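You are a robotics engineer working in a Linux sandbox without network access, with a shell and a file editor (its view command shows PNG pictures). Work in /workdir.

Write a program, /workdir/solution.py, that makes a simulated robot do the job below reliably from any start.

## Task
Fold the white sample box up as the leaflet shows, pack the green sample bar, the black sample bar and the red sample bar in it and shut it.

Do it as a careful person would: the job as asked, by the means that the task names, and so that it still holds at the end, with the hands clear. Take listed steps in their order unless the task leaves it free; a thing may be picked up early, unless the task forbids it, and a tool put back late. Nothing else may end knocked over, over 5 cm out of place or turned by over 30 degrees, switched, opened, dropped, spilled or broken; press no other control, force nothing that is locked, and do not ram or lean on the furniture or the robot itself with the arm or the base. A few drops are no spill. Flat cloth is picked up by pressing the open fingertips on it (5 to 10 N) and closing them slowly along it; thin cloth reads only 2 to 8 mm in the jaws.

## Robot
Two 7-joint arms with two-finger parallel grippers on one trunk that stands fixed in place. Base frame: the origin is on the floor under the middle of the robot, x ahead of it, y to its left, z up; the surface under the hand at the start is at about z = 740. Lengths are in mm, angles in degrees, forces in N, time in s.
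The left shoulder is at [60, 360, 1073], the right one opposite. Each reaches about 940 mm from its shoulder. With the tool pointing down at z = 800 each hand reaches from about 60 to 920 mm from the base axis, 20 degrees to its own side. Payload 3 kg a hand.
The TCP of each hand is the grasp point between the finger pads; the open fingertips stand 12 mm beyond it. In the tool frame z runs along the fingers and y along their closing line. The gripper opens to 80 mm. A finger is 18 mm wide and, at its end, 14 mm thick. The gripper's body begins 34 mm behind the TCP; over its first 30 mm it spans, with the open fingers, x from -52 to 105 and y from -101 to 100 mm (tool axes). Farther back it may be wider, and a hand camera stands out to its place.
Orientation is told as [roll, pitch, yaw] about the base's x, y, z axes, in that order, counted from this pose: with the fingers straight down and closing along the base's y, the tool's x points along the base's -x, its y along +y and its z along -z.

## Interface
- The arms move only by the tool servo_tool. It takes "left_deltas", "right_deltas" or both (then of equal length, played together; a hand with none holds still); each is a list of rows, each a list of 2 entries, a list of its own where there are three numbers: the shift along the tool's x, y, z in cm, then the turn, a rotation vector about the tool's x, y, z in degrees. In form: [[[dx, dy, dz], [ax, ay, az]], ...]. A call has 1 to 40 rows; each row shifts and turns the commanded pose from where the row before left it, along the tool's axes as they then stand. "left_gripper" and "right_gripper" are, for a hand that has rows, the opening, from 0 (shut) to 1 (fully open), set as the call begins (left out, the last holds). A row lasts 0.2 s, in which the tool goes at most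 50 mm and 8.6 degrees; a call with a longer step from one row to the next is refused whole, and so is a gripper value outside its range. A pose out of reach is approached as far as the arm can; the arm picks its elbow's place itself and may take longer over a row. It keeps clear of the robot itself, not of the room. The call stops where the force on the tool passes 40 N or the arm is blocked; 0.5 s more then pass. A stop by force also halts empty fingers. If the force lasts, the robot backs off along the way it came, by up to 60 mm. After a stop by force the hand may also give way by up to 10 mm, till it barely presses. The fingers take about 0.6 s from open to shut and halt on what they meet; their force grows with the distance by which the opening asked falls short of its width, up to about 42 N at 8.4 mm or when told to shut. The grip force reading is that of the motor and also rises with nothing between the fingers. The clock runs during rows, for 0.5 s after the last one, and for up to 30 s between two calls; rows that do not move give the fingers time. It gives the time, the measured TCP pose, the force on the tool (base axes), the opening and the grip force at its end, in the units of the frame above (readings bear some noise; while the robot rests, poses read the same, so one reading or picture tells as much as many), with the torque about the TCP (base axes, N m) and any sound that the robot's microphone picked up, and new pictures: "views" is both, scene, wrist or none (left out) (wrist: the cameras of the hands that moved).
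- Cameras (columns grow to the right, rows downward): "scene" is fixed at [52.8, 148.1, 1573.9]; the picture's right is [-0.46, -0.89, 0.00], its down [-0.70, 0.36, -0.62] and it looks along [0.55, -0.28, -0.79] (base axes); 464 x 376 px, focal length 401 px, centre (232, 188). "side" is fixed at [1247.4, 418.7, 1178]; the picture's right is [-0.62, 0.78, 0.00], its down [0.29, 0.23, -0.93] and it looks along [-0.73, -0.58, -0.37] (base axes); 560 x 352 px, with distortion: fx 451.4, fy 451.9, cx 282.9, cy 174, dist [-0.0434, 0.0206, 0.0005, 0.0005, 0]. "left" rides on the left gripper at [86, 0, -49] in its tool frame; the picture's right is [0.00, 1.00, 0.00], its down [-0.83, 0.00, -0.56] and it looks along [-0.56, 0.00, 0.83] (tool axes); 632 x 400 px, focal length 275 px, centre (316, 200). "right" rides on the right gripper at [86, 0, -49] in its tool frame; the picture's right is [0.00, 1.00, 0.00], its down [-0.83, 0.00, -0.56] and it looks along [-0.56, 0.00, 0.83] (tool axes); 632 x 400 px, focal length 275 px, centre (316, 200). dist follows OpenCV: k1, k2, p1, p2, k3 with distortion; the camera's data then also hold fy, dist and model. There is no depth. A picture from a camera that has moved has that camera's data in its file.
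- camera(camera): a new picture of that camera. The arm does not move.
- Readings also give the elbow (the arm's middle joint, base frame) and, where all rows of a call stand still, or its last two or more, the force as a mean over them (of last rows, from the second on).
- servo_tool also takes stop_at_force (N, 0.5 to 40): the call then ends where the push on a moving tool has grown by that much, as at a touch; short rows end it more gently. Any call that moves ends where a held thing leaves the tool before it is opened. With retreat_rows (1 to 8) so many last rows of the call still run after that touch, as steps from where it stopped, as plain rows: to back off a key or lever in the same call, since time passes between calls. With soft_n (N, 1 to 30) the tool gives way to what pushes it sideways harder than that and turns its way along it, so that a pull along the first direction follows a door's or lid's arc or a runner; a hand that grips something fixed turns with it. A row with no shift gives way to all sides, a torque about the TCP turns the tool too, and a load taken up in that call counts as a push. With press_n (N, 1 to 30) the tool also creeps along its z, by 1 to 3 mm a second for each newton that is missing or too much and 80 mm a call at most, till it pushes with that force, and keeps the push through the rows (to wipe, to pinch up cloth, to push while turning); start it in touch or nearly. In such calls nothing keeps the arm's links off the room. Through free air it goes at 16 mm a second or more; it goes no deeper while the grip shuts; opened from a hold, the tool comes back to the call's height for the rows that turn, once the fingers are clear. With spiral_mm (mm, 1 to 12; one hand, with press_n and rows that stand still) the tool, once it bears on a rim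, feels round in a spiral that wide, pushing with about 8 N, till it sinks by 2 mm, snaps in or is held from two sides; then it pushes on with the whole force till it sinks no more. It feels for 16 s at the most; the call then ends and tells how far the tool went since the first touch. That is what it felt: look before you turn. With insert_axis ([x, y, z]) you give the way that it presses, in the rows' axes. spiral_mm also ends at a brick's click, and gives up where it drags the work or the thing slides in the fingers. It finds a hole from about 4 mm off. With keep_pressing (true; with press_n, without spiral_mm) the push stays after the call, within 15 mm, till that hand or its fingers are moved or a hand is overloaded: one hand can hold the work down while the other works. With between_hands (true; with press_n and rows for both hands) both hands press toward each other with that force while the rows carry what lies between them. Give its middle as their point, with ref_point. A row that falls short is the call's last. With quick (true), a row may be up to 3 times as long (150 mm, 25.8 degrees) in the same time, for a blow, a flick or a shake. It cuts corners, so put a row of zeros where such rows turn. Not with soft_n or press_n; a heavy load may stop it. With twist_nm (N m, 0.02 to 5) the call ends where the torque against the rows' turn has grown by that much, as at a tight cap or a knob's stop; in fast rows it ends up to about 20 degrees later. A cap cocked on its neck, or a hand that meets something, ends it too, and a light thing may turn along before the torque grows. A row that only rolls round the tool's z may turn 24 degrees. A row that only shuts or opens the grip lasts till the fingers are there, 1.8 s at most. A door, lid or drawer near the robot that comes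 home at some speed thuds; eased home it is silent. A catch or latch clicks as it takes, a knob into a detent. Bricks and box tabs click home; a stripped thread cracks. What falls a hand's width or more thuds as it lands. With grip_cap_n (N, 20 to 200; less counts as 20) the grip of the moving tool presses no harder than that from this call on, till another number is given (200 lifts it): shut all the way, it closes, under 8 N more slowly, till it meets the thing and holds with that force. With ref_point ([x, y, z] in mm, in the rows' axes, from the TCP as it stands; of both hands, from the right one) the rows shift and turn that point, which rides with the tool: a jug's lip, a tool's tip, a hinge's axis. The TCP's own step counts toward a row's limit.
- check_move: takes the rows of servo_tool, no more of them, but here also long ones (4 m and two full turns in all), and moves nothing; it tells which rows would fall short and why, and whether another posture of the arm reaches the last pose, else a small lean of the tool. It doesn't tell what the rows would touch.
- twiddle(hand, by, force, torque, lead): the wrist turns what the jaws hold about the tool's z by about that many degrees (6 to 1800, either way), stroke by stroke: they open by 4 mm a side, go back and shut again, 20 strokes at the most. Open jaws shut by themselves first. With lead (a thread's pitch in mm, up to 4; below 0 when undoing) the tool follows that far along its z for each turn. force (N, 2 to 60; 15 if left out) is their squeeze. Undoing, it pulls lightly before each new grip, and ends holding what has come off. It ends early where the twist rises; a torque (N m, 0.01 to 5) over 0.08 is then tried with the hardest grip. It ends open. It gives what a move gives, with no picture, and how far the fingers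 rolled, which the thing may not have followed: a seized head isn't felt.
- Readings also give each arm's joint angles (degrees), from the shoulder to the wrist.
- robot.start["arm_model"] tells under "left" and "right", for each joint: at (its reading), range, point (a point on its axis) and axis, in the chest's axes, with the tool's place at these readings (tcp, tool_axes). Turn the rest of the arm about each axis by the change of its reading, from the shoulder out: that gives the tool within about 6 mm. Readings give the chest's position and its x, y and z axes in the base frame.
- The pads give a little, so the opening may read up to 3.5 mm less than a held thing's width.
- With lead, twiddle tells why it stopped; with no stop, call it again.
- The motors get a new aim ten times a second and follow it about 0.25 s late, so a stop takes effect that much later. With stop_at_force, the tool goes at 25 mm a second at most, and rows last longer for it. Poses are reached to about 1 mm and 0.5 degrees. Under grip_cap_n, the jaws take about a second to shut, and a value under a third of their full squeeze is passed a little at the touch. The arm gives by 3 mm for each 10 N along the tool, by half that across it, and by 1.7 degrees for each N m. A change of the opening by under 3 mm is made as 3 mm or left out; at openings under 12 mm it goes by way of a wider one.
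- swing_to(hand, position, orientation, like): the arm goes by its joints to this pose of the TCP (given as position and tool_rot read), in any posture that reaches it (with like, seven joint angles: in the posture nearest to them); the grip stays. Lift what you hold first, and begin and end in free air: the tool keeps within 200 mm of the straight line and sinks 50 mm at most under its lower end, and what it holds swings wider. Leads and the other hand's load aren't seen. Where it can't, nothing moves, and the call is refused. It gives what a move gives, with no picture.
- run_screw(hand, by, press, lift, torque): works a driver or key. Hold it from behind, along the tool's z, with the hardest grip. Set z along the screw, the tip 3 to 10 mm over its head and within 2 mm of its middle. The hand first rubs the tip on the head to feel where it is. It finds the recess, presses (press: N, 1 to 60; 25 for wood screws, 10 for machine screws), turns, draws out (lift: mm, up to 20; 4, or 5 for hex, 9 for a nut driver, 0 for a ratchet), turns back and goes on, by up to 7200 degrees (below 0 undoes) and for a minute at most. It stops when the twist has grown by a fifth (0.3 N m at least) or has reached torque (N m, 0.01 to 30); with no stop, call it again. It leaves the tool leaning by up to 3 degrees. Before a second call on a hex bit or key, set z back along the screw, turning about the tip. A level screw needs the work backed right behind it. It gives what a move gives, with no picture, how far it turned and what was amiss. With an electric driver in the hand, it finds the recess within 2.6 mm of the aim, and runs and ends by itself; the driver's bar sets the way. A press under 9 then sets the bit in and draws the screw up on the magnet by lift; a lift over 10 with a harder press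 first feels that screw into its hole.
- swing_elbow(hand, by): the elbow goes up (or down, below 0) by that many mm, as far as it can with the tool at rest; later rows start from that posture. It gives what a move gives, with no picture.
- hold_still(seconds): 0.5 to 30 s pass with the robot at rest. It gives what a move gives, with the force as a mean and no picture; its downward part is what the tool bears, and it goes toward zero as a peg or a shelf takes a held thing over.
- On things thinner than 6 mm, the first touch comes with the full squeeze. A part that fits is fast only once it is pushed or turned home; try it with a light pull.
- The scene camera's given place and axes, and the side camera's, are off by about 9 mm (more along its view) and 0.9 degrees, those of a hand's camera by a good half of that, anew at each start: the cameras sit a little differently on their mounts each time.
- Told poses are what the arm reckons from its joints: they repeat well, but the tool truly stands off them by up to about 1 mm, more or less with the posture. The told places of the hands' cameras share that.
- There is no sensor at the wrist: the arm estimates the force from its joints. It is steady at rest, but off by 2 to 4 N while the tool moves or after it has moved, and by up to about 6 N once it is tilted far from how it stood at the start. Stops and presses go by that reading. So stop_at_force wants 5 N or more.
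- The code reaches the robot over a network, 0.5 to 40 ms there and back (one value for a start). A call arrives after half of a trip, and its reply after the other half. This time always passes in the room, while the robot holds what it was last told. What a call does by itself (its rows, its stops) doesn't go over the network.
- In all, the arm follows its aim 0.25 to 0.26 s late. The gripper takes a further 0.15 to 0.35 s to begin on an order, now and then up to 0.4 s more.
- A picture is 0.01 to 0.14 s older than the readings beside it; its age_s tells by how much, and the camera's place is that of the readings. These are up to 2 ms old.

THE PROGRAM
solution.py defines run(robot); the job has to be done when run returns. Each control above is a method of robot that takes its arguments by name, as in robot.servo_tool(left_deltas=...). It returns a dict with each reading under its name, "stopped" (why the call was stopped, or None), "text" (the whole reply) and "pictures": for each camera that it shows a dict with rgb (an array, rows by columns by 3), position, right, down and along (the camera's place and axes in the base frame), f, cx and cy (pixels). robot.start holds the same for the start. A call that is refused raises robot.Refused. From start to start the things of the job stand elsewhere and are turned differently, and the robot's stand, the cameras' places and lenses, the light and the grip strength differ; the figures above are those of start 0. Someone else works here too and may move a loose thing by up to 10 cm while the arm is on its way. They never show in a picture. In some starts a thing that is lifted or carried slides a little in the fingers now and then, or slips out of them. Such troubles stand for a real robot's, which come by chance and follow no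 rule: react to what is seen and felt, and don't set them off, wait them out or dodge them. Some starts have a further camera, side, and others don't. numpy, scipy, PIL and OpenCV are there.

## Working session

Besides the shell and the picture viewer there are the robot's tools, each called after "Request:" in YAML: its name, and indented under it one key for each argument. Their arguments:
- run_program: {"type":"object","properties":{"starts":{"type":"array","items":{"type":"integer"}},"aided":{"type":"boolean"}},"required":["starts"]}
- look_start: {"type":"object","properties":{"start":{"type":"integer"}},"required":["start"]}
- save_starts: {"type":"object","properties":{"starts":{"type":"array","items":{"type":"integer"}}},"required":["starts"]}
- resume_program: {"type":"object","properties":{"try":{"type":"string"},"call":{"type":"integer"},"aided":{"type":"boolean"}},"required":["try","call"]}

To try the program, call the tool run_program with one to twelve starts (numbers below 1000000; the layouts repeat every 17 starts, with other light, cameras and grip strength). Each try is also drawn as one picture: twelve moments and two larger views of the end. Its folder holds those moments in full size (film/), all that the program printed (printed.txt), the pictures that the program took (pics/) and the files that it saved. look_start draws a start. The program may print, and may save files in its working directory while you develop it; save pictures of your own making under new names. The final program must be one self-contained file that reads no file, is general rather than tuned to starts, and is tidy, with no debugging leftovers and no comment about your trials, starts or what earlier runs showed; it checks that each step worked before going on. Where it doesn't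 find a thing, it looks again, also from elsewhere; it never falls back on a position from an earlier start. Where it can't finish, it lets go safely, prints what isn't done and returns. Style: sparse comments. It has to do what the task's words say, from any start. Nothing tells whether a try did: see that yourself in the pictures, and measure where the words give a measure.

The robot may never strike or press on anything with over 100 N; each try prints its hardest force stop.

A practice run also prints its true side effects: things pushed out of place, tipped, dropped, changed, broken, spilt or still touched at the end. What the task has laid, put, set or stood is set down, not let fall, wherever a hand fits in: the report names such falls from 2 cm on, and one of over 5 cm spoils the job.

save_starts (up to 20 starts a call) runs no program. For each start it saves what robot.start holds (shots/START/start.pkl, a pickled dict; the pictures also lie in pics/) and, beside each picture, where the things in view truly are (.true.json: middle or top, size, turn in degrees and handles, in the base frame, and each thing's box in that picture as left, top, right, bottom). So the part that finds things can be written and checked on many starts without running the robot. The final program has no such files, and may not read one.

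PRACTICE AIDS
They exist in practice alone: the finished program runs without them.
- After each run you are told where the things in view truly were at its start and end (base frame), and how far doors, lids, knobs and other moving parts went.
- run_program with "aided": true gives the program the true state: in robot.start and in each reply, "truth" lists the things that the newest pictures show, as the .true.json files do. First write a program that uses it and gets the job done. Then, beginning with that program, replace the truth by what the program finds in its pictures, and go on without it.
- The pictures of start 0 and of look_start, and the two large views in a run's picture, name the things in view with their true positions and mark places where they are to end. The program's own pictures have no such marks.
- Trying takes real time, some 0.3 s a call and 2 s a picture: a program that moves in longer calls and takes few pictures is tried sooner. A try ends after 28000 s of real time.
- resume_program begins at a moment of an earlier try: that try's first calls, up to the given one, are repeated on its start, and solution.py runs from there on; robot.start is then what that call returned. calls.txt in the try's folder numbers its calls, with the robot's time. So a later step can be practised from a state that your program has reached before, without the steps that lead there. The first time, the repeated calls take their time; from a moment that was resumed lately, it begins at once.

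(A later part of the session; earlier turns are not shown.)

```bash
cd /workdir && cat src/b_eyes.py
```

```text
def mirrored(half):
    return half + [(u, -v) for u, v in half[::-1]]


def strip(u0, u1, v):
    return mirrored([(u0, v), (u1, v)])


# Each panel of the flat blank: parent, a point on its crease, the way it extends, its outline.
PANELS = {
    'base': (None, None, None, strip(-BASE_U, BASE_U, BASE_V)),
    'front': ('base', (BASE_U, 0), 0, strip(BASE_U, 120, 96.5)),
    'top': ('front', (120, 0), 0, strip(120, 126.5, 94)),
    'inner': ('top', (126.5, 0), 0, mirrored([(126.5, 94), (168, 91.5)])),
    'back': ('base', (-BASE_U, 0), 180, strip(-BASE_U, -120, 96.5)),
    'lid': ('back', (-120, 0), 180, strip(-120, -262.5, LID_V)),
    'flap': ('lid', (-262.5, 0), 180, mirrored([(-262.5, 88.5), (-299, 77)])),
}
for _s in HANDS:
    for _part, _parent, _crease, _heading, _shape in (
            (('side', _s), 'base', (0, BASE_V), 90, [(-74, 96.5), (74, 96.5), (74, 140), (-74, 140)]),
            (('ear', _s, 1), ('side', _s), (74, 0), 0,
             [(74, 99), (129.5, 99), (129.5, 128.5), (109, 138.5), (74, 138.5)]),
            (('ear', _s, -1), ('side', _s), (-74, 0), 180,
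             [(-74, 99), (-124.5, 99), (-124.5, 128.5), (-104, 138.5), (-74, 138.5)]),
            (('wing', _s), 'lid', (0, LID_V), 90,
             [(-124, 92), (-130, 104), (-142, 115.5), (-163, 127.5), (-244, 128), (-259, 92)])):
        PANELS[_part] = (_parent, (_crease[0], _s * _crease[1]), _s * _heading, [(u, _s * v) for u, v in _shape])
HINGES = [part for part in PANELS if part != 'base']
SWING = {'side': 115, 'ear': 125, 'front': 100, 'top': 110, 'inner': 115,
         'back': 95, 'lid': 100, 'flap': 125, 'wing': 100}


def soft(x, zero, one):
    return np.clip((x - zero) / (one - zero), 0, 1)


def sample(image, pixels):
    return cv2.remap(image, pixels.astype(np.float32), None, cv2.INTER_LINEAR, borderMode=cv2.BORDER_REPLICATE)


def grid(xs, ys):
    return np.array([(x, y) for x in xs for y in ys], float)


def around(value, span, step):
    return np.arange(value - span, value + span + step / 2, step)


def slab(outline, height):
    """The lower and the upper face of a flat piece, with six corners each."""
    outline = list(outline) + [outline[-1]] * (6 - len(outline))
    return np.array([[(u, v, z) for u, v in outline] for z in (0, height)], float)


def rim(slabs, is_cut, spacing):
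    """Points along the outlines of slabs: rows of slab, corner, share of the way to the next, cut or creased."""
    rows = []
    for k, (face, _) in enumerate(slabs):
        for i in range(6):
            ends = face[[i, (i + 1) % 6], :2]
            n = int(np.linalg.norm(ends[1] - ends[0]) / spacing)
            rows += [(k, i, (j + 0.5) / n, is_cut(k, ends)) for j in range(n)]
    return [np.array(column) for column in zip(*rows)]


def is_cut_edge(k, ends):
    part = list(PANELS)[k]
    creases = [PANELS[hinge][1:3] for hinge in HINGES if part in (hinge, PANELS[hinge][0])]
    return not any(np.abs((ends - point) @ cs(heading)).max() < 1 for point, heading in creases)


BLANK = np.array([slab(panel[3], CARD) for panel in PANELS.values()])
BLANK_RIM = rim(BLANK, is_cut_edge, 5)
BRICK = slab(strip(-BAR[0] / 2, BAR[0] / 2, BAR[1] / 2), BAR[2])[:, :4].reshape(8, 3)
HALO = (BRICK - 9 * UP) * (1 + 10 / BAR) + 9 * UP
PAGE = slab([(-211, 0), (211, 0), (211, -302), (-211, -302)], 1)[None]
PAGE_RIM = rim(PAGE, lambda k, ends: True, 6)
LEAFLET = PAGE @ rx(-60).T + 3 * UP


def folded(angle):
    """The blank's panels in the box frame, folded by these hinge angles."""
    placed = {'base': (np.eye(3), np.zeros(3))}
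    for part in HINGES:
        parent, crease, heading, _ = PANELS[part]
        turn, point = rz(heading) @ ry(-angle[part]) @ rz(-heading), vec(*crease, CARD / 2)
        axes, origin = placed[parent]
        placed[part] = axes @ turn, origin + axes @ (point - turn @ point)
    return np.array([flat @ axes.T + origin for flat, (axes, origin) in zip(BLANK, placed.values())])


def differ(angle, other):
    change = {part: angle[part] - other[part] for part in HINGES}
    change['inner'] += change.pop('top')  # the wall top is too narrow to be read by itself
    return max(map(abs, change.values()))


class Camera:
    def __init__(self):
        self.mount = np.zeros(6)  # shift and turn from its told place
        self.wood = vec(-0.16, -0.33, -0.57)  # log colour of the wood against white card
        self.white = np.log(vec(190, 190, 190))


class Picture:
    """One view of a hand camera, with its colours taken relative to the table's wood."""

    ROWS = 268  # the fingers show below this row

    def __init__(self, shot, camera):
        self.camera = camera
        self.position = np.array(shot['position'], float)
        self.axes = np.stack([shot['right'], shot['down'], shot['along']], 1)
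        self.lens = vec(shot['f'], shot.get('fy', shot['f'])), vec(shot['cx'], shot['cy']) - 0.5
        self.dist = shot.get('dist')
        self.settle()
        log = np.log(np.asarray(shot['rgb'])[:self.ROWS].astype(np.float32) + 4)
        warm, mid = log[..., 0] - log[..., 2], log[..., 1] - log[..., 2]
        wood = (warm > 0.25) & (mid > 0.35 * warm) & (mid < 0.8 * warm) & (log[..., 0] > 4.2)
        if wood.sum() > 3000:
            camera.white = np.median(log[wood], 0) - camera.wood
        self.colour = cv2.GaussianBlur(log - camera.white.astype(np.float32), (0, 0), 0.8)
        red, green, blue = np.moveaxis(self.colour, -1, 0)
        self.light, self.warm, self.green = (red + green + blue) / 3, red - blue, green - (red + blue) / 2
        self.tones = np.dstack([self.light, -2.5 * self.warm])
        self.wood = (soft(self.warm, 0.15, 0.3) * soft(self.warm, 0.75, 0.6) * soft(self.green, -0.07, -0.02)
                     * soft(self.green, 0.16, 0.1) * soft(self.light, -1.4, -1.1))
        grey = soft(np.abs(self.warm) + np.abs(self.green), 0.3, 0.17)
        self.card = (grey * (soft(self.light, -0.6, -0.3) - 0.3 * soft(self.light, -0.9, -1.3))
                     - (1 - grey) * (0.3 + 0.7 * soft(self.light, -0.95, -0.6)))
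        self.glare = grey * soft(self.light, -0.9, -0.6)
        self.marble = {'green': soft(self.green, 0.13, 0.22) * soft(np.abs(self.warm + 0.2), 0.45, 0.3),
                       'black': (soft(np.abs(self.green), 0.16, 0.1) * soft(self.light, -0.55, -0.75)
                                 * soft(self.light + 5 * self.warm, -0.85, -1.2)),
                       'red': soft(self.green, -0.09, -0.18) * soft(self.warm, 0.15, 0.3)}

    def settle(self):
        """Applies the camera's offset on its mount."""
        self.eye = self.position + self.axes @ self.camera.mount[:3]
        self.eye_axes = self.axes @ about(self.camera.mount[3:])

    def project(self, points):
        local = (points - self.eye) @ self.eye_axes
        xy = local[..., :2] / np.maximum(local[..., 2:], 20)
        if self.dist is not None:
            k1, k2, _, _, k3 = self.dist
            r2 = np.minimum((xy ** 2).sum(-1, keepdims=True), 2.5)
            xy = xy * (1 + r2 * (k1 + r2 * (k2 + r2 * k3)))
        return xy * self.lens[0] + self.lens[1]

    def sees(self, pixels, margin=0):
        return ((pixels >= margin) & (pixels <= np.array(self.light.shape[::-1]) - 1 - margin)).all(-1)

    def shows(self, bar):
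        return self.sees(self.project(bar.world(BRICK[4:])), -2).all()

    def pick(self, image, pixels):
        """Nearest pixel values; 0 outside the picture."""
        index = np.clip(np.rint(pixels), 0, np.array(image.shape[1::-1]) - 1).astype(int)
        return image[index[..., 1], index[..., 0]] * self.sees(pixels)

    def cover(self, solids):
        """The mask of the pixels that these convex solids cover."""
        mask = np.zeros(self.light.shape, np.uint8)
        for pixels in self.project(np.asarray(solids)):
            cv2.fillConvexPoly(mask, cv2.convexHull(np.rint(pixels.reshape(-1, 2) * 8).astype(np.int32)), 1, shift=3)
        return mask > 0

    def sharpness(self, solid):
        """How much of a convex solid's outline lies on an edge."""
        hull = cv2.convexHull(self.project(solid).astype(np.float32))[:, 0]
        sides = np.roll(hull, -1, 0) - hull
        lengths = np.linalg.norm(sides, axis=1)
        points = hull[:, None] + sides[:, None] * np.linspace(0.05, 0.95, 12)[:, None]
        normal = (sides @ [[0, -2], [2, 0]] / lengths[:, None])[:, None]
        inner, outer = (sample(self.colour, points + d) for d in (-normal, normal))
        return np.average(soft(np.linalg.norm(inner - outer, axis=-1), 0.2, 0.7).mean(1), weights=lengths)


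class Edges:
    """The points on the outlines of card faces at which a picture should show an edge."""

    def __init__(self, picture, slabs, rim):
        owner, corner, t, cut = rim
        across = slabs[:, 1, 0] - slabs[:, 0, 0]
        upper = ((picture.eye - slabs[:, 0, 0]) * across).sum(1) > 0
        faces = slabs[np.arange(len(slabs)), upper.astype(int)]
        facing = across * np.where(upper, 1, -1)[:, None] / np.linalg.norm(across, axis=1, keepdims=True)
        sides = np.roll(faces, -1, 1) - faces
        outward = np.cross(sides, facing[:, None])
        outward *= np.sign(((faces - faces.mean(1, keepdims=True)) * outward).sum(-1, keepdims=True))
        outward /= np.linalg.norm(outward, axis=-1, keepdims=True) + 1e-9
        points = faces[owner, corner] + sides[owner, corner] * t[:, None]
        pixels = picture.project(points)
        along = picture.project(points + 0.01 * sides[owner, corner]) - pixels
        normal = along @ [[0, -1], [1, 0]] / (np.linalg.norm(along, axis=1, keepdims=True) + 1e-9)
        normal *= np.sign(((picture.project(points + outward[owner, corner]) - pixels) * normal).sum(1, keepdims=True))

        # Where each line of sight crosses each face's plane, and how far inside its outline.
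        rays = points - picture.eye
        slope = rays @ facing.T
        depth = ((faces[:, 0] - picture.eye) * facing).sum(1) / np.where(np.abs(slope) < 1e-6, 1e-6, slope)
        beyond = (((picture.eye - faces) * outward).sum(-1)
                  + depth[..., None] * (rays @ outward.reshape(-1, 3).T).reshape(len(rays), -1, 6))
        inside = np.where(outward.any(-1), beyond, -np.inf).max(-1) < np.where(cut, 2.5, -1)[:, None]
        inside[np.arange(len(owner)), owner] = False
        hidden = (inside & (depth > 0) & (depth < 0.996)).any(1)
        backed = picture.pick(picture.cover(faces), pixels + 2.5 * normal)
        brown = cut & ((rays * outward[owner, corner]).sum(1) < -0.45 * np.linalg.norm(rays, axis=1))
        shown = ~hidden & picture.sees(pixels, 3)

        # A cut edge shows as a brown strip; with card behind it, its far side is an edge too.
        near, far = np.flatnonzero(shown & (brown | ~backed)), np.flatnonzero(shown & brown & backed)
        keep = np.r_[near, far]
        self.picture, self.normal, self.cut = picture, np.r_[normal[near], -normal[far]], cut[keep]
        self.at = owner[keep], np.r_[upper[owner[near]], ~upper[owner[far]]].astype(int), corner[keep], t[keep, None]

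    def pixels(self, slabs):
        owner, face, corner, t = self.at
        return self.picture.project(slabs[owner, face, corner] * (1 - t) + slabs[owner, face, (corner + 1) % 6] * t)

    def contrast(self, slabs, reach):
        """How much lighter or greyer it is inside than outside, at whole pixel offsets up to `reach`."""
        at = self.pixels(slabs)[:, None] + self.normal[:, None] * np.arange(-reach - 1, reach + 2)[:, None]
        if not len(at):
            return np.zeros((0, 2 * reach + 1))
        tones = sample(self.picture.tones, at)
        return np.linalg.norm(np.maximum(tones[:, :-2] - tones[:, 2:], 0), axis=-1)

    def match(self, slabs, reach):
        """Where the picture has its edge near each point, and how far that can be trusted."""
        contrast = self.contrast(slabs, reach + 1)
        offsets = np.arange(-reach, reach + 1)
        peak = (contrast[:, 1:-1] >= contrast[:, :-2]) & (contrast[:, 1:-1] >= contrast[:, 2:])
        strength = peak * np.minimum(contrast[:, 1:-1], 0.6)
        best = np.argmax(strength * (1 - 0.5 * np.abs(offsets) / reach), 1)
        rows = np.arange(len(best))
        low, mid, high = (contrast[rows, best + k] for k in range(3))
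        offset = offsets[best] + np.clip(0.5 * (high - low) / np.maximum(2 * mid - low - high, 1e-3), -0.5, 0.5)
        trust = soft(strength[rows, best], 0.1, 0.45) * np.where(self.cut, 1, 0.5)
        return self.pixels(slabs) + self.normal * offset[:, None], trust


def refine(pictures, model, rim, values, spread, reaches):
    """Fits a model's outlines to the pictures' edges.

    `model` turns values into slabs; `spread` is how far each value is expected to be off.
    Returns the values and the share of the outline that lies on an edge.
    """
    values = expected = np.array(values, float)
    for reach in reaches:
        slabs = model(values)
        found = [(edges, *edges.match(slabs, reach)) for edges in (Edges(picture, slabs, rim) for picture in pictures)]
        trust = np.concatenate([weight for _, _, weight in found])
        if len(trust) < 20:
            return values, 0.0

        def misses(values):
            slabs = model(values)
            return np.concatenate([((edges.pixels(slabs) - target) * edges.normal).sum(1)
                                   for edges, target, _ in found])

        def residuals(x):
            miss, scale = misses(expected + spread * x), 0.25 * reach + 0.2
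            return np.r_[trust * scale * np.sign(miss) * np.sqrt(np.log1p((miss / scale) ** 2)), 0.5 * x]

        values = expected + spread * least_squares(residuals, (values - expected) / spread, max_nfev=12, ftol=1e-4).x
    return values, np.mean((np.abs(misses(values)) < 1.3) & (trust > 0.1))


def search(pictures, terms, places, yaws):
    """Scores frames on a grid; `terms` pair points of the frame with a map of each picture.

    Returns the frames at the best places, best first.
    """
    if not len(places):
        return []
    places = np.c_[places, np.zeros(len(places))]
    scores = np.zeros((len(yaws), len(places)))
    for points, of in terms:
        maps = [cv2.GaussianBlur(of(picture).astype(np.float32), (0, 0), 1.2) for picture in pictures]
        for i, yaw in enumerate(yaws):
            world = Frame(0, 0, yaw).world(points) + places[:, None]
            for picture, image in zip(pictures, maps):
                scores[i] += picture.pick(image, picture.project(world)).mean(1)
    best, left = [], scores.max(0)
    while len(best) < 4 and np.isfinite(left).any():
        k = left.argmax()
        best.append(Frame(*places[k, :2], yaws[scores[:, k].argmax()]))
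        left[np.linalg.norm(places - places[k], axis=1) < 35] = -np.inf
    return best


def climb(score, values, steps, shrinks):
    """Raises a score by changing one value at a time, in ever smaller steps."""
    values, best = np.array(values, float), score(values)
    for step in [np.diag(steps) / 2 ** k for k in range(shrinks)]:
        for _ in range(12):
            before = best
            for change in [*step, *-step]:
                better = score(values + change)
                if better > best:
                    values, best = values + change, better
            if best == before:
                break
    return values, best


class BoxFit:
    """Fits the box's place and hinge angles to a pair of pictures."""

    def __init__(self, pictures, bars, expected):
        self.pictures, self.expected = pictures, expected
        bricks = np.reshape([bar.world(BRICK) for bar in bars], (-1, 8, 3))
        self.bases = [np.where(picture.cover(bricks), -picture.card, picture.card) for picture in pictures]

    def area(self, slabs):
        """How well the colours agree: card where the box is, but for the bars that lie in view on its base."""
        total = 0
        for picture, base in zip(self.pictures, self.bases):
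            others = picture.cover(slabs[1:])
            total += picture.card[others].sum() + base[picture.cover(slabs[:1]) & ~others].sum()
        return total

    def score(self, box, angle):
        slabs = box.world(folded(angle))
        contrast = np.vstack([Edges(picture, slabs, BLANK_RIM).contrast(slabs, 1) for picture in self.pictures])
        lines = soft((contrast * (0.8, 1, 0.8)).max(1), 0.05, 0.35) - 0.4
        surprise = sum(min(abs(angle[part] - self.expected[part]) / 25, 1) for part in HINGES)
        return self.area(slabs) / 60 + lines.sum() - 12 * surprise

    def place(self, box, angle):
        slabs = folded(angle)
        values, _ = climb(lambda p: self.area(Frame(*p).world(slabs)), (*box.xy, box.yaw), (8, 8, 3), 3)
        frames = [self.settle(frame, angle, [], (5, 3))[0] for frame in (box, Frame(*values))]
        return max(frames, key=lambda frame: self.score(frame, angle))

    def settle(self, box, angle, parts, reaches):
        def angles(values):
            return {**angle, **dict(zip(parts, values[3:]))}

        values, share = refine(self.pictures, lambda p: Frame(*p[:3]).world(folded(angles(p))), BLANK_RIM,
                               [*box.xy, box.yaw] + [angle[part] for part in parts],
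                               np.r_[9, 9, 3, [2.5] * len(parts)], reaches)
        return Frame(*values[:3]), angles(values), share

    def swing(self, box, angle, part):
        def turned(values):
            return max(({**angle, part: a} for a in values), key=lambda other: self.score(box, other))

        most = SWING[part if isinstance(part, str) else part[0]]
        coarse = turned([angle[part], *range(0, most + 1, 5)])[part]
        return turned(np.clip(around(coarse, 3, 1.5), 0, most))

    def fit(self, box, angle, parts):
        box = self.place(box, angle)
        for _ in range(2):
            start = angle
            for part in parts:
                angle = self.swing(box, angle, part)
            if differ(angle, start) < 10:
                break
            box = self.place(box, angle)
        box, angle, share = self.settle(box, angle, parts, (3, 2))
        return self.score(box, angle), share, box, angle


class Bar(Frame):
    """The frame of a bar's underside; xy is under its middle, and z is 0 when it lies on the table."""

    def __init__(self, x, y, yaw, z=0.0, roll=0.0, pitch=0.0):
        super().__init__(x, y, yaw, z)
        self.values = vec(x, y, yaw, z, roll, pitch)
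        self.axes = self.axes @ ry(pitch) @ rx(roll)
        self.origin = self.origin + BAR[2] / 2 * (UP - self.axes[:, 2])
        self.level = z < 9 and max(abs(roll), abs(pitch)) < 8


class BarFit:
    """Fits a bar of one colour to the pictures in which it lies in full view."""

    def __init__(self, pictures, name, guess):
        self.views = [(picture, np.dstack([picture.marble[name], picture.wood, picture.glare]).astype(np.float32))
                      for picture in pictures if picture.shows(guess)]

    def cues(self, bar):
        """The shares of its colour, of wood and of glare on the bar's top and round it, and its outline's sharpness."""
        rows = []
        for picture, maps in self.views:
            top, body, halo = (picture.cover([bar.world(solid)]) for solid in (BRICK[4:], BRICK, HALO))
            rows.append([*cv2.mean(maps, top.view(np.uint8))[:3], *cv2.mean(maps, (halo & ~body).view(np.uint8))[:3],
                         picture.sharpness(bar.world(BRICK))])
        return np.mean(rows, 0)

    def fit(self, guess, steps):
        free = np.flatnonzero(steps)

        def bar(values):
            full = guess.values.copy()
            full[free] = values
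            return Bar(*full)

        def score(values):
            return self.cues(bar(values)) @ (1, -1, 0, -0.6, 0.6, 0, 0.6) - np.abs(bar(values).values[4:]).max() // 50

        values, best = climb(score, guess.values[free], np.take(steps, free), 4)
        return best, bar(values)

    def best(self, guess):
        """The fitted bar and a rating from 0 to 1. Its height and tilt need two views."""
        if not self.views:
            return 0, None
        if len(self.views) == 1:
            _, bar = self.fit(guess, (4, 4, 6, 0, 0, 0))
        else:
            score, bar = self.fit(Bar(*guess.values[:4]), (4, 4, 6, 4, 0, 0))
            if bar.z > 7:
                starts = [Bar(*bar.values[:4], *tilt) for tilt in ((0, 25), (0, -25), (25, 0), (-25, 0))]
                tilted = max((self.fit(start, (4, 4, 6, 4, 8, 8)) for start in starts), key=lambda fit: fit[0])
                bar = tilted[1] if tilted[0] > score + 0.03 else bar
            else:
                _, bar = self.fit(Bar(*bar.values[:3]), (1, 1, 2, 0, 0, 0))
        return self.cues(bar) @ (0.6, -0.6, 0.2, -0.6, 0, 0, 0.4) - 0.1 * (not bar.level), bar


class Eyes:
    def __init__(self, robot):
        self.robot = robot
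        self.cameras = {h: Camera() for h in HANDS}

    def picture(self, h):
        return Picture(self.robot.camera(camera=HANDS[h])['pictures'][HANDS[h]], self.cameras[h])

    @staticmethod
    def box_terms(angle):
        faces = folded(angle)[:, 1]
        inside = (0.8 * faces + 0.2 * faces.mean(1, keepdims=True)).reshape(-1, 3)
        ring = np.unique([(*(corner[:2] + d), 0) for corner in faces.reshape(-1, 3)
                          for d in ((18, 0), (-18, 0), (0, 18), (0, -18))], axis=0)
        hulls = [cv2.convexHull(face[:, :2].astype(np.float32)) for face in faces]
        clear = [max(cv2.pointPolygonTest(hull, tuple(p[:2]), True) for hull in hulls) < -12 for p in ring]
        return [(inside, lambda picture: picture.card), (ring[clear], lambda picture: -picture.card)]

    def find_box(self, pictures, angle, places, yaws):
        terms = self.box_terms(angle)
        box = search(pictures, terms, places, yaws)[0]
        return search(pictures, terms, box.xy + grid(around(0, 24, 6), around(0, 24, 6)), around(box.yaw, 10, 2))[0]

    def calibrate(self, pictures, box):
        """Finds how the cameras sit on their mounts and how they show white, from several views of the flat blank."""
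        def model(values):
            self.cameras[1].mount, self.cameras[-1].mount = values[3:9], values[9:]
            for picture in pictures:
                picture.settle()
            return Frame(*values[:3]).world(BLANK)

        values, share = refine(pictures, model, BLANK_RIM, np.r_[box.xy, box.yaw, np.zeros(12)],
                               np.r_[20, 20, 5, [4, 4, 9, 0.5, 0.5, 0.5] * 2], (16, 12, 9, 6, 3, 2))
        model(values)
        if share < 0.7:
            return None
        box = Frame(*values[:3])
        for camera in self.cameras.values():
            tint = np.median(np.vstack([picture.colour[picture.cover(box.world(BLANK))]
                                        for picture in pictures if picture.camera is camera]), 0)
            camera.wood -= tint - tint.mean()
        return box

    def read_box(self, pictures, box, likely, parts, bars):
        """The box's frame and these hinges' angles, or None; `likely` lists sets of angles, the expected first."""
        fitter = BoxFit(pictures, bars, likely[0])
        guesses = [angle for k, angle in enumerate(likely) if all(differ(angle, other) > 20 for other in likely[:k])]
        fits = [fitter.fit(box, angle, parts) for angle in guesses]
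        if max(share for _, share, _, _ in fits) < 0.7:
            near = box.xy + grid(around(0, 140, 20), around(0, 140, 20))
            fits += [fitter.fit(self.find_box(pictures, angle, near, around(box.yaw, 48, 8)), angle, parts)
                     for angle in guesses]
        _, share, box, angle = max(fits, key=lambda fit: fit[0])
        return (box, angle) if share > 0.6 else None

    @staticmethod
    def table_edge(pictures, point, across, along):
        """The outermost place where the wood ends; a view from outside also shows the table's side."""
        found = []
        lines = [np.array([[(*point(a + d * across.step, b), TABLE) for b in along] for a in across]) for d in (-2, 2)]
        for picture in pictures:
            inner, outer = map(picture.project, lines)
            step = picture.pick(picture.wood, inner) - picture.pick(picture.wood, outer)
            score = np.convolve((step * picture.sees(inner) * picture.sees(outer)).mean(1), np.ones(5) / 5, 'same')
            if score.max() > 0.25:
                found.append(score.argmax())
        return across[int(np.percentile(found, 30))] if found else None

    def table_edges(self, pictures):
        left = self.table_edge(pictures, lambda y, x: (x, y), range(-100, 300, 2), range(300, 850, 10))
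        if left is None:
            return None, None
        return left, self.table_edge(pictures, lambda x, y: (x, y), range(400, 100, -2), range(left - 300, left, 10))

    @staticmethod
    def find_leaflets(pictures):
        """The leaflets on either side of the bars; each frame lies under the middle of one's lower edge."""
        leaflets = []
        for end, xs in ((1, range(600, 900, 6)), (-1, range(800, 1100, 6))):
            page = [(x, 9) for x in range(-120, 0, 14)] + [(-7, z) for z in (20, 35, 50, 70, 90)]
            table = [(x, 10) for x in range(-120, 20, 14)] + [(14, y) for y in (0, -10, -20)]
            terms = [(np.array([(end * x, -0.58 * z, z + 3) for x, z in page]), lambda picture: picture.card),
                     (np.array([(end * x, y, 0) for x, y in table]), lambda picture: -picture.card)]
            corner = search(pictures, terms, grid(xs, range(-560, -150, 6)), range(-20, 21, 4))[0]
            values, share = refine(pictures, lambda p: Frame(*p).world(LEAFLET), PAGE_RIM,
                                   (*corner.world((-211 * end, 0, 0))[:2], corner.yaw), vec(9, 9, 3), (6, 3, 2))
            if share > 0.3:
                leaflets.append(Frame(*values))
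        return leaflets

    @staticmethod
    def find_bar(pictures, name, places, known):
        """The bar of this colour, where it was known to be or at one of the places, or None."""
        fits = [(0.5, None)]
        if known is not None:
            rating, bar = BarFit(pictures, name, known).best(known)
            unmoved = bar is not None and np.linalg.norm(bar.xy - known.xy) < 8
            if unmoved and rating > 0.5:
                return bar
            fits.append((rating + 0.1 * unmoved, bar))
        height = np.full(len(places), TABLE + BAR[2])
        places = places[np.max([p.pick(p.marble[name], p.project(np.c_[places, height])) for p in pictures], 0) > 0.5]
        top = np.c_[grid((-38, -30, -10, 10, 30, 38), (-15, 0, 15)), np.full(18, BAR[2])]
        ring = np.c_[np.r_[grid((-30, 0, 30), (-33, 33)), grid((-56, 56), (-10, 10))], np.full(10, 12)]
        terms = [(top, lambda p: p.marble[name] - p.wood), (ring, lambda p: -0.6 * p.marble[name])]
        guesses = [Bar(*frame.xy, frame.yaw) for frame in search(pictures, terms, places, range(0, 180, 10))]
        fits += [BarFit(pictures, name, guess).best(guess) for guess in guesses]
        return max(fits, key=lambda fit: fit[0])[1]
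```

```bash
cd /workdir && cat lf.py; echo ------; cat dry2.py; echo -----; cat src/z_dev.py; echo ----; cat mk.py
```

```text
"lf.py RUNGLOB: nearest approach of the right arm's links to the true leaflet"
import sys,glob,pickle,numpy as np,arm
G={}; exec(open('src/a_base.py').read(),G); Frame=G['Frame']
for d in sorted(glob.glob('runs/'+sys.argv[1])):
    S=pickle.load(open(d+'/shots.pkl','rb')); l=[T['sample box leaflet'] for *_,T in S if 'sample box leaflet' in T][0]
    leaf=Frame(*l['centre'][:2],l['yaw']+180); rows=[]
    def dist(P):
        Q=leaf.local(P); a=np.array([0,-169,265.])/314; w=Q-[0,96,0]; t=np.clip(w@a,0,314)
        return np.linalg.norm(w-t[:,None]*a-np.c_[np.clip(w[:,0],-210,210),0*t,0*t],axis=1).min()
    for line in open(d+'/joints.txt'):
        n,w,q=eval(line); L=arm.links('right',q[1]); t=np.linspace(0,1,20)[:,None]
        rows.append((n,w,{k:round(dist(a+(b-a)*t)) for k,(a,b) in L.items()}))
    print(d)
    if len(sys.argv)>2:
        for r in rows:
            if str(r[0]) in sys.argv[2:]: print('  ',r)
    else:
        print('  ',[(k,)+min((r[2][k],r[0],r[1]) for r in rows) for k in rows[0][2]])
------
"kinematic dry run of src: python dry2.py starts margin"
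import sys,json,numpy as np,geo,arm,traceback
from tools import load,truth
from scipy.spatial.transform import Rotation as Rot
G={}; exec(''.join(open(f'src/{f}.py').read() for f in ('a_base','b_eyes','c_job')),G); globals().update({k:v for k,v in G.items() if k[0]!='_'})
MARGIN=int(sys.argv[2]) if len(sys.argv)>2 else 8
geo.pts.__defaults__=(14,)
KEY={'front':'fw','top':'wt','inner':'iw','back':'bw','lid':'lid','flap':'lf'}
for s_,n in ((1,'r'),(-1,'l')): KEY.update({('side',s_):n+'s',('wing',s_):n+'lw',('ear',s_,1):n+'fe',('ear',s_,-1):n+'be'})
class Fake:
    class Refused(Exception): pass
    def __init__(s,n):
        s.start=load(n); s.r=dict(s.start); s.T=truth(n); s.t=0; s.calls=0; s.g={1:80,-1:80}; s.worst={}
        s.p={h:(np.array(s.r[HANDS[h]+'_position']),Rot.from_euler('xyz',s.r[HANDS[h]+'_tool_rot'],degrees=True).as_matrix()@DOWN) for h in HANDS}
        l=s.T['sample box leaflet']; s.leaf=Frame(*l['centre'][:2],l['yaw']+180)
    def reply(s):
        s.calls+=1
        for h,(p,R) in s.p.items():
            s.r[HANDS[h]+'_position']=p; s.r[HANDS[h]+'_tool_rot']=Rot.from_matrix(R@DOWN).as_euler('xyz',degrees=True)
            f=s.where()[0]
            s.r[HANDS[h]+'_grip_width']=(s.g[h]>5)*s.g[h] or (40 if f=='carry_bar' else 9 if f in('pinch_front','seat_tabs') else 0)
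        s.r['text']=''; return dict(s.r)
    def where(s):
        st=[f for f in traceback.extract_stack() if f.filename=='<string>' and f.name not in('go','move','servo','grip','step','work','<lambda>','run','lean')]
        return (st[-1].name,st[-1].lineno-NB) if st else ('',0)
    def hold_still(s,seconds): s.t+=seconds; return s.reply()
    def servo_tool(s,**k):
        hs=[h for h in HANDS if HANDS[h]+'_deltas' in k]; n=len(k[HANDS[hs[0]]+'_deltas']); assert 1<=n<=40; s.t+=.5
        for h in hs:
            if HANDS[h]+'_gripper' in k: s.g[h]=80*k[HANDS[h]+'_gripper']; assert 0<=s.g[h]<=80
        for i in range(n):
            d=0
            for h in hs:
                a,b=map(np.array,k[HANDS[h]+'_deltas'][i]); p,R=s.p[h]; assert np.linalg.norm(a)<=5 and np.linalg.norm(b)<=8.6,(a,b,s.where())
                s.p[h]=p+R@a*10,R@about(b); d=max(d,np.linalg.norm(a)*10)
            s.t+=max(.2,d/25 if 'stop_at_force' in k else 0)
            if i%3==1 or i==n-1: s.check(hs,i%6==1 or i==n-1)
        return s.reply()
    def note(s,kind,val,what,lim):
        if val<lim:
            key=(s.job.doing[-12:],kind); what=(what,*s.where())
            if key not in s.worst or val<s.worst[key][0]: s.worst[key]=(round(val),what)
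    def check(s,hs,full):
        d=geo.handhand(s.p[1],s.g[1],s.p[-1],s.g[-1]); s.note('hh',*d,MARGIN)
        for h in hs:
            p,R=s.p[h]
            for k,P in geo.cloud(s.g[h]).items():
                Q=s.leaf.local(P@R.T+p); a=np.array([0,-169,265.])/314; w=Q-[0,96,0]; t=np.clip(w@a,0,314)
                d=np.linalg.norm(w-t[:,None]*a-np.c_[np.clip(w[:,0],-210,210),0*t,0*t],axis=1).min(); s.note('leaf',d,k,25)
            b=s.job.box
            if b is not None and p[2]<1000:
                c,e=geo.handcard(b.local(p),b.axes.T@R,s.g[h],{KEY[k]:v for k,v in s.job.angle.items()},-2000); s.note('card',*c,min(MARGIN,4)); s.job.doing.startswith('raising') or s.note('table',*e,MARGIN)
        if full:
            Q={}
            for h in HANDS:
                if h in hs or h not in s.Q: s.Q[h]=arm.nominal(HANDS[h],*s.p[h])
                Q[h],e=s.Q[h]; s.note('reach',-e,(h,Q[h].round().tolist()),-.5); s.note('j6',Q[h][5],h,-12); s.note('j4',Q[h][3],h,50); s.note('j4max',174-Q[h][3],h,5)
            for a in arm.armarm(Q[1],Q[-1]): s.note('arm',a[0],a[1:],185 if 'fore' in a else 135)
    Q={}
NB=len((open('src/a_base.py').read()+open('src/b_eyes.py').read()).splitlines())
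def lean(s,dirs,force,first,limit,enough=None):
    if limit==22: s.clicks=2
    s.move({h:[shifted(s.aim[h],d*(5 if d[2] else min(first,5)))] for h,d in dirs.items()},rest=8); return first+7 if first>2 else 4
Arms.lean=lean; Arms.straighten=lambda s,h,p:None
mv=Arms.move
def move(s,*a,**k): mv(s,*a,**k); return bool(k.get('feel'))
Arms.move=move
for n in map(int,sys.argv[1].split(',')):
    r=Fake(n); job=r.job=Job(r); T=r.T; b=T['white sample box']; box0=Frame(*b['centre'][:2],b['yaw']-90)
    bars={k:Bar(*T[k+' sample bar']['centre'][:2],T[k+' sample bar']['yaw']+90) for k in SLOTS}
    class Pic:
        wood=np.ones((4,4)); shows=lambda s,b:True; cover=lambda s,x:np.zeros((4,4),bool); project=lambda s,p:p[:,:2]; pick=lambda s,i,p:np.zeros(len(p))
    E=job.eyes; E.picture=lambda *a:Pic(); E.find_box=lambda *a:box0; E.calibrate=lambda *a:box0; E.table_edges=lambda p:map(int,json.load(open('edges.json'))[str(n)])
    E.read_box=lambda p,box,angle,*a:(box,dict(angle[0])); E.find_bar=lambda p,name,*a:bars[name]
    E.find_leaflets=lambda p:[Frame(*r.leaf.world((0,96.5,0))[:2],r.leaf.yaw)]
    def wrap_(name,after):
        f=getattr(job,name)
        def g(*a): out=f(*a); after(out,*a); return out
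        setattr(job,name,g)
    at=lambda v:Bar(*job.box.world((-3,v,0))[:2],0,3)
    wrap_('carry_bar',lambda o,h,k:bars.update({k:at(SLOTS[k])})); wrap_('spread',lambda o,*a:bars.update(green=at(60),black=at(-60)))
    wrap_('free_spot',lambda o,k,bar,p:(bars.update({k:Bar(*o,bar.yaw)}),print('  slide',k,bar.xy.round(),o.round())))
    if len(sys.argv)>3: ff=job.fold_front; job.fold_front=lambda:(job.angle.update(zip(('front','top','inner'),map(int,sys.argv[3].split(',')))),ff())
    import os
    def again(name,first):
        f=getattr(job,name)
        def g(*a):
            job.angle.update(first(*a)); f(*a)
        setattr(job,name,g)
    R=float(os.environ.get('R',0))
    if R:
        again('fold_side',lambda s:{('side',s):60*R}); again('fold_ear',lambda s,f:{('ear',s,f):60*R}); again('fold_flap',lambda:{'flap':84*R})
        again('fold_wing',lambda s:{('wing',s):37*R}); again('raise_back',lambda:{'back':28*R}); again('lower_lid',lambda:{'back':28+49*R,'lid':59*R*R})
    job.doing="survey"; job.work()
    print('start',n,'time',round(r.t),'calls',r.calls)
    for k,v in r.worst.items():
        if k[1] in ('leaf','reach','arm','hh','j4','j4max') or 'front' in k[0] or 'ear' in k[0] or 'back' in k[0]: print('  ',k,v)
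-----

# ---- dev shim
import pickle, time, copy, builtins
def print(*a):
    t=' '.join(map(str,a)); open('log.txt','a').write(t+'\n')
    if t.startswith(('DONE','NOT DONE')): builtins.print(t[:150])
NAMES={'front':'front wall','top':'wall top','inner':'inner wall','back':'back wall','lid':'lid','flap':'lid flap'}
SHORT={'front':'fw','top':'wt','inner':'iw','back':'bw','lid':'lid','flap':'lf'}
for s_,n_,c_ in ((1,'right','+'),(-1,'left','-')):
    NAMES.update({('side',s_):n_+' side',('wing',s_):n_+' lid wing',('ear',s_,1):n_+' front ear',('ear',s_,-1):n_+' back ear'})
    SHORT.update({('side',s_):'s'+c_,('wing',s_):'w'+c_,('ear',s_,1):'fe'+c_,('ear',s_,-1):'be'+c_})
np.set_printoptions(precision=0,suppress=True,linewidth=200)
def truebox(T,old=None):
    b=T.get('white sample box')
    if b is None: return old
    c=np.array(b['centre'][:2]); d=[]
    for a,z in (('right side','left side'),('right front ear','left front ear'),('right back ear','left back ear')):
        a,z=(T.get('white sample box '+k) for k in (a,z))
        if a and z and abs(a['now']-z['now'])<20: d.append(np.array(a['pivot'][:2])-z['pivot'][:2])
    y0=wrap(b['yaw']-90,180); yaw=bearing(np.sum(d,0))-90 if d else y0
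    return Frame(*c,np.clip(yaw,y0-.5,y0+.5))
TRIES=0
CAMS=['scene','right']
class Spy:
    def __init__(s,robot,n=0):
        s.r=robot; s.start=robot.start; s.Refused=robot.Refused; s.n=n; s.T={}; s.all={}; s.shots=[]; s.t=0; s.verbose=False
    def __getattr__(s,name):
        f=getattr(s.r,name)
        def g(**k):
            s.n+=1; r=f(**k); s.t=r.get('time',s.t)
            if name=='camera':
                new={t['name']:t for t in r.get('truth',[])}; s.T.update(new); s.all.update(new); s.shots.append((s.n,k['camera']))
            else:
                s.T={}
                if r.get('stopped') and not (s.job.doing.startswith('packing') and 'as was asked' in r['stopped']): print('   !',s.n,r['stopped'][:70])
                if 'out of reach' in r.get('text',''): print('   ?',s.n,[l[:300] for l in r['text'].splitlines() if 'out of reach' in l])
                if 'passed its limit' in (r.get('stopped') or ''):
                    for h in HANDS: print('     ',HANDS[h],np.array(r[HANDS[h]+'_position']),np.array(r[HANDS[h]+'_joint angles']),np.array(r[HANDS[h]+'_ft_force']),np.array(r[HANDS[h]+'_moment'])*10)
                    for c in ('scene','side'):
                        if c in s.start['pictures'] or s.verbose:
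                            try: s.n+=1; s.r.camera(camera=c)
                            except s.Refused: s.n-=1
                if s.job.box is not None:
                    b=s.job.box; import traceback
                    w=[x for x in traceback.extract_stack()[:-1] if x.name not in('go','move','servo','grip','wait','<lambda>','lean','g','bear_on','<genexpr>')][-1]
                    o=''
                    for h in HANDS:
                        if 1:
                            R=Rotation.from_euler('xyz',r[HANDS[h]+'_tool_rot'],degrees=True).as_matrix()@DOWN
                            o+=f" {HANDS[h][0].upper()}{b.local(r[HANDS[h]+'_position']+R@TIP)} F{np.array(r[HANDS[h]+'_ft_force'])@b.axes} g{r[HANDS[h]+'_grip_width']:.0f}"
                    if s.verbose>1:
                        T={}
                        for c in ['scene','side','right'][:s.verbose-1 if w.name not in('hold_down','view','straighten') else 0]:
                            if c in s.start['pictures'] or c in CAMS: q=s.r.camera(camera=c); s.n+=1; T.update({t['name']:t for t in q.get('truth',[])})
                        o+=' '+' '.join(f"{SHORT[p]}={T['white sample box '+NAMES[p]]['now']:.0f}" for p in WATCH if 'white sample box '+NAMES[p] in T)
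                        if 'white sample box' in T: o+=f" box{b.local(T['white sample box']['centre'])[:2]}"
                    print('     >',s.n,w.name,' '.join(o.split()),*[l for l in r['text'].splitlines() if 'heard' in l])
                    open('joints.txt','a').write(repr((s.n,w.name,[list(map(float,r[HANDS[h]+'_joint angles'])) for h in HANDS]))+'\n')
            return r
        return g
def run(robot):
    state=None
    RESUME=min(RESUMES,key=lambda r:abs(float([l for l in open(f'/workdir/runs/{r[0]}/calls.txt') if l.split()[0]==str(r[1])][0].split()[1])-robot.start['time']),default=None)
    if RESUME: state=[l for l in pickle.load(open(f'/workdir/runs/{RESUME[0]}/looks.pkl','rb')) if l['call']<=RESUME[1]][-1]
    spy=Spy(robot,RESUME[1] if RESUME else 0); job=spy.job=Job(spy); job.doing='survey'; job.attempt=0; E=job.eyes; looks=[]; last={}
    true_angle=dict.fromkeys(HINGES,0.0)
    KEEP=('box','angle','seen','bars','left_edge','near_edge','locked','leaflets')
    def truth_box(pictures,box,angle,*a):
        angle=angle[0] if isinstance(angle,list) else angle
        return truebox(spy.T,box),{p:float(spy.T.get('white sample box '+NAMES[p],{'now':angle[p]})['now']) for p in HINGES}
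    def truth_bar(pictures,name,*a,**k):
        t=spy.T.get(name+' sample bar')
        if t is None: print('   no truth for',name); t=spy.all.get(name+' sample bar')
        return t and Bar(*t['centre'][:2],a[1].yaw+wrap(t['yaw']+90-a[1].yaw,180),t['foot_top_z'][0]-TABLE)
    if 'box' in TRUTH: E.read_box=truth_box
    if 'bar' in TRUTH: E.find_bar=truth_bar
    elif 'truth' in robot.start:
        fb=E.find_bar
        def find_bar(pictures,name,*a,**k):
            b=fb(pictures,name,*a,**k); t=spy.T.get(name+' sample bar')
            if t:
                e=None if b is None else np.r_[b.xy-t['centre'][:2],b.z+TABLE-t['foot_top_z'][0],wrap(b.yaw-t['yaw']-90,180)]
                if (e is not None and np.abs(e).max()>5) or (e is None and (len(pictures)==1 or t['centre'][0]<job.box.xy[0]+170)): print('   bar error',spy.n,name,e,t['centre'],t['tilt'])
            return b
        E.find_bar=find_bar
    look=job.look
    def look2(**k):
        before=dict(box=(*job.box.xy,job.box.yaw),angle=dict(job.angle)); t0=time.process_time(); look(**k); cpu=time.process_time()-t0
        tb,ta=truth_box(None,job.box,job.angle) if spy.T else (job.box,job.angle)
        ch=' '.join(f'{SHORT[p]}={ta[p]:.0f}' for p in HINGES if abs(ta[p]-last.get(p,0))>=3)
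        for p in HINGES:
            if abs(ta[p]-last.get(p,0))>=3: last[p]=ta[p]
        err=' '.join(f'{SHORT[p]}{job.angle[p]-ta[p]:+.0f}' for p in HINGES if abs(job.angle[p]-ta[p])>(8 if p not in ('top','inner') else 25))
        e=np.r_[job.box.xy-tb.xy,job.box.yaw-tb.yaw]
        if np.abs(e*[1,1,2]).max()>2.4: err+=f' box{e}'
        print(spy.n,f'{spy.t:.0f}s',job.doing.split(' ',1)[-1][-14:],job.attempt,f'({tb.xy[0]:.0f},{tb.xy[1]:.0f},{tb.yaw:.0f})',ch,'ERR '+err if err else '',f'cpu{cpu:.0f}' if cpu>20 else '')
        looks.append(dict(call=spy.n,shots=spy.shots[-len(job.pictures):],before=before,truth=dict(spy.T),doing=job.doing,cams={h:dict(copy.deepcopy(vars(c))) for h,c in E.cameras.items()},clicks=job.arms.clicks,
            state={k:dump(getattr(job,k,None)) for k in KEEP}))
        pickle.dump(looks,open('looks.pkl','wb'))
    def dump(x):
        if isinstance(x,Bar): return ('B',*x.values)
        if isinstance(x,Frame): return ('F',*x.xy,x.yaw,x.z)
        if isinstance(x,dict): return {k:dump(v) for k,v in x.items()}
        return [dump(v) for v in x] if isinstance(x,list) else x
    def undump(x):
        if isinstance(x,tuple): return (Frame if x[0]=='F' else Bar)(*x[1:])
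        if isinstance(x,dict): return {k:undump(v) for k,v in x.items()}
        return [undump(v) for v in x] if isinstance(x,list) else x
    job.look=look2
    pic=E.picture; shots=[]
    def picture(h):
        p=pic(h); shots.append((spy.n,h,job.doing,{k:v for k,v in spy.T.items() if 'bar' in k or 'leaflet' in k or k=='white sample box'})); pickle.dump(shots,open('shots.pkl','wb')); return p
    E.picture=picture
    fl=E.find_leaflets
    def find_leaflets(P):
        L=fl(P); l=spy.all.get('sample box leaflet'); l=l and Frame(*l['centre'][:2],l['yaw']+180); (len(L)<2 or l is None or np.linalg.norm(L[0].world((211,0,0))[:2]-l.world((211,96.5,0))[:2])>8) and print('   leaflets',[x.world((211,0,0))[:2] for x in L],l and (l.world((211,96.5,0))[:2],round(wrap(l.yaw)))); return L
    E.find_leaflets=find_leaflets
    step=job.step
    def step2(name,*a,**k):
        if any(x in name for x in STOP): raise Stuck('dev stop')
        if TRIES: k['tries']=TRIES
        spy.verbose=max([v for x,v in VERBOSE.items() if x in name],default=0); step(name,*a,**k)
    job.step=step2
    try: RESUME and max(VERBOSE.values(),default=0)>2 and (robot.camera(camera='side'),CAMS.append('side'),setattr(spy,'n',spy.n+1))
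    except robot.Refused: pass
    if state:
        for k,v in state['state'].items(): setattr(job,k,undump(v))
        for h in HANDS: vars(E.cameras[h]).update(state['cams'][h])
        job.arms.clicks=state['clicks']; job.survey=lambda:None
        if 'front' in state['doing'] and not job.locked: job.mishaps=[{'front': 45, 'top': 50, 'inner': i} for i in (20, 60)]
    try: experiment(job,spy) if 'experiment' in globals() else job.work(); print('DONE',round(spy.t))
    except (Stuck,Blocked,robot.Refused) as why: job.let_go(); print('NOT DONE',job.doing,why)
    except Exception as why:
        import traceback; print(traceback.format_exc()[-900:]); print('NOT DONE crash',repr(why))
----
"python mk.py [truth=box,bar] [resume=RUN:CALL] [stop=a,b] [verbose=a:1,b:2] [watch=bw,lid] | final"
import sys
o=dict(a.split('=') for a in sys.argv[1:] if '=' in a); L=lambda k:[x for x in o.get(k,'').split(',') if x]
src=''.join(open(f'/workdir/src/{f}.py').read() for f in ('a_base','b_eyes','c_job'))
if 'final' not in sys.argv:
    r=[(x.split(':')[0],int(x.split(':')[1])) for x in L('resume')]
    src+=open('/workdir/src/z_dev.py').read()+f"\nTRUTH={L('truth')}; RESUMES={r}; STOP={L('stop')}; VERBOSE={ {x.split(':')[0]:int(x.split(':')[1]) for x in L('verbose')} }\nWATCH=[p for p in HINGES if SHORT[p] in {L('watch')}]\n"
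src+=f"TRIES={o['tries']}\n" if 'tries' in o else ''
src+=open(o['exp']).read() if 'exp' in o else ''
compile(src,'solution.py','exec'); open('/workdir/solution.py','w').write(src)
```

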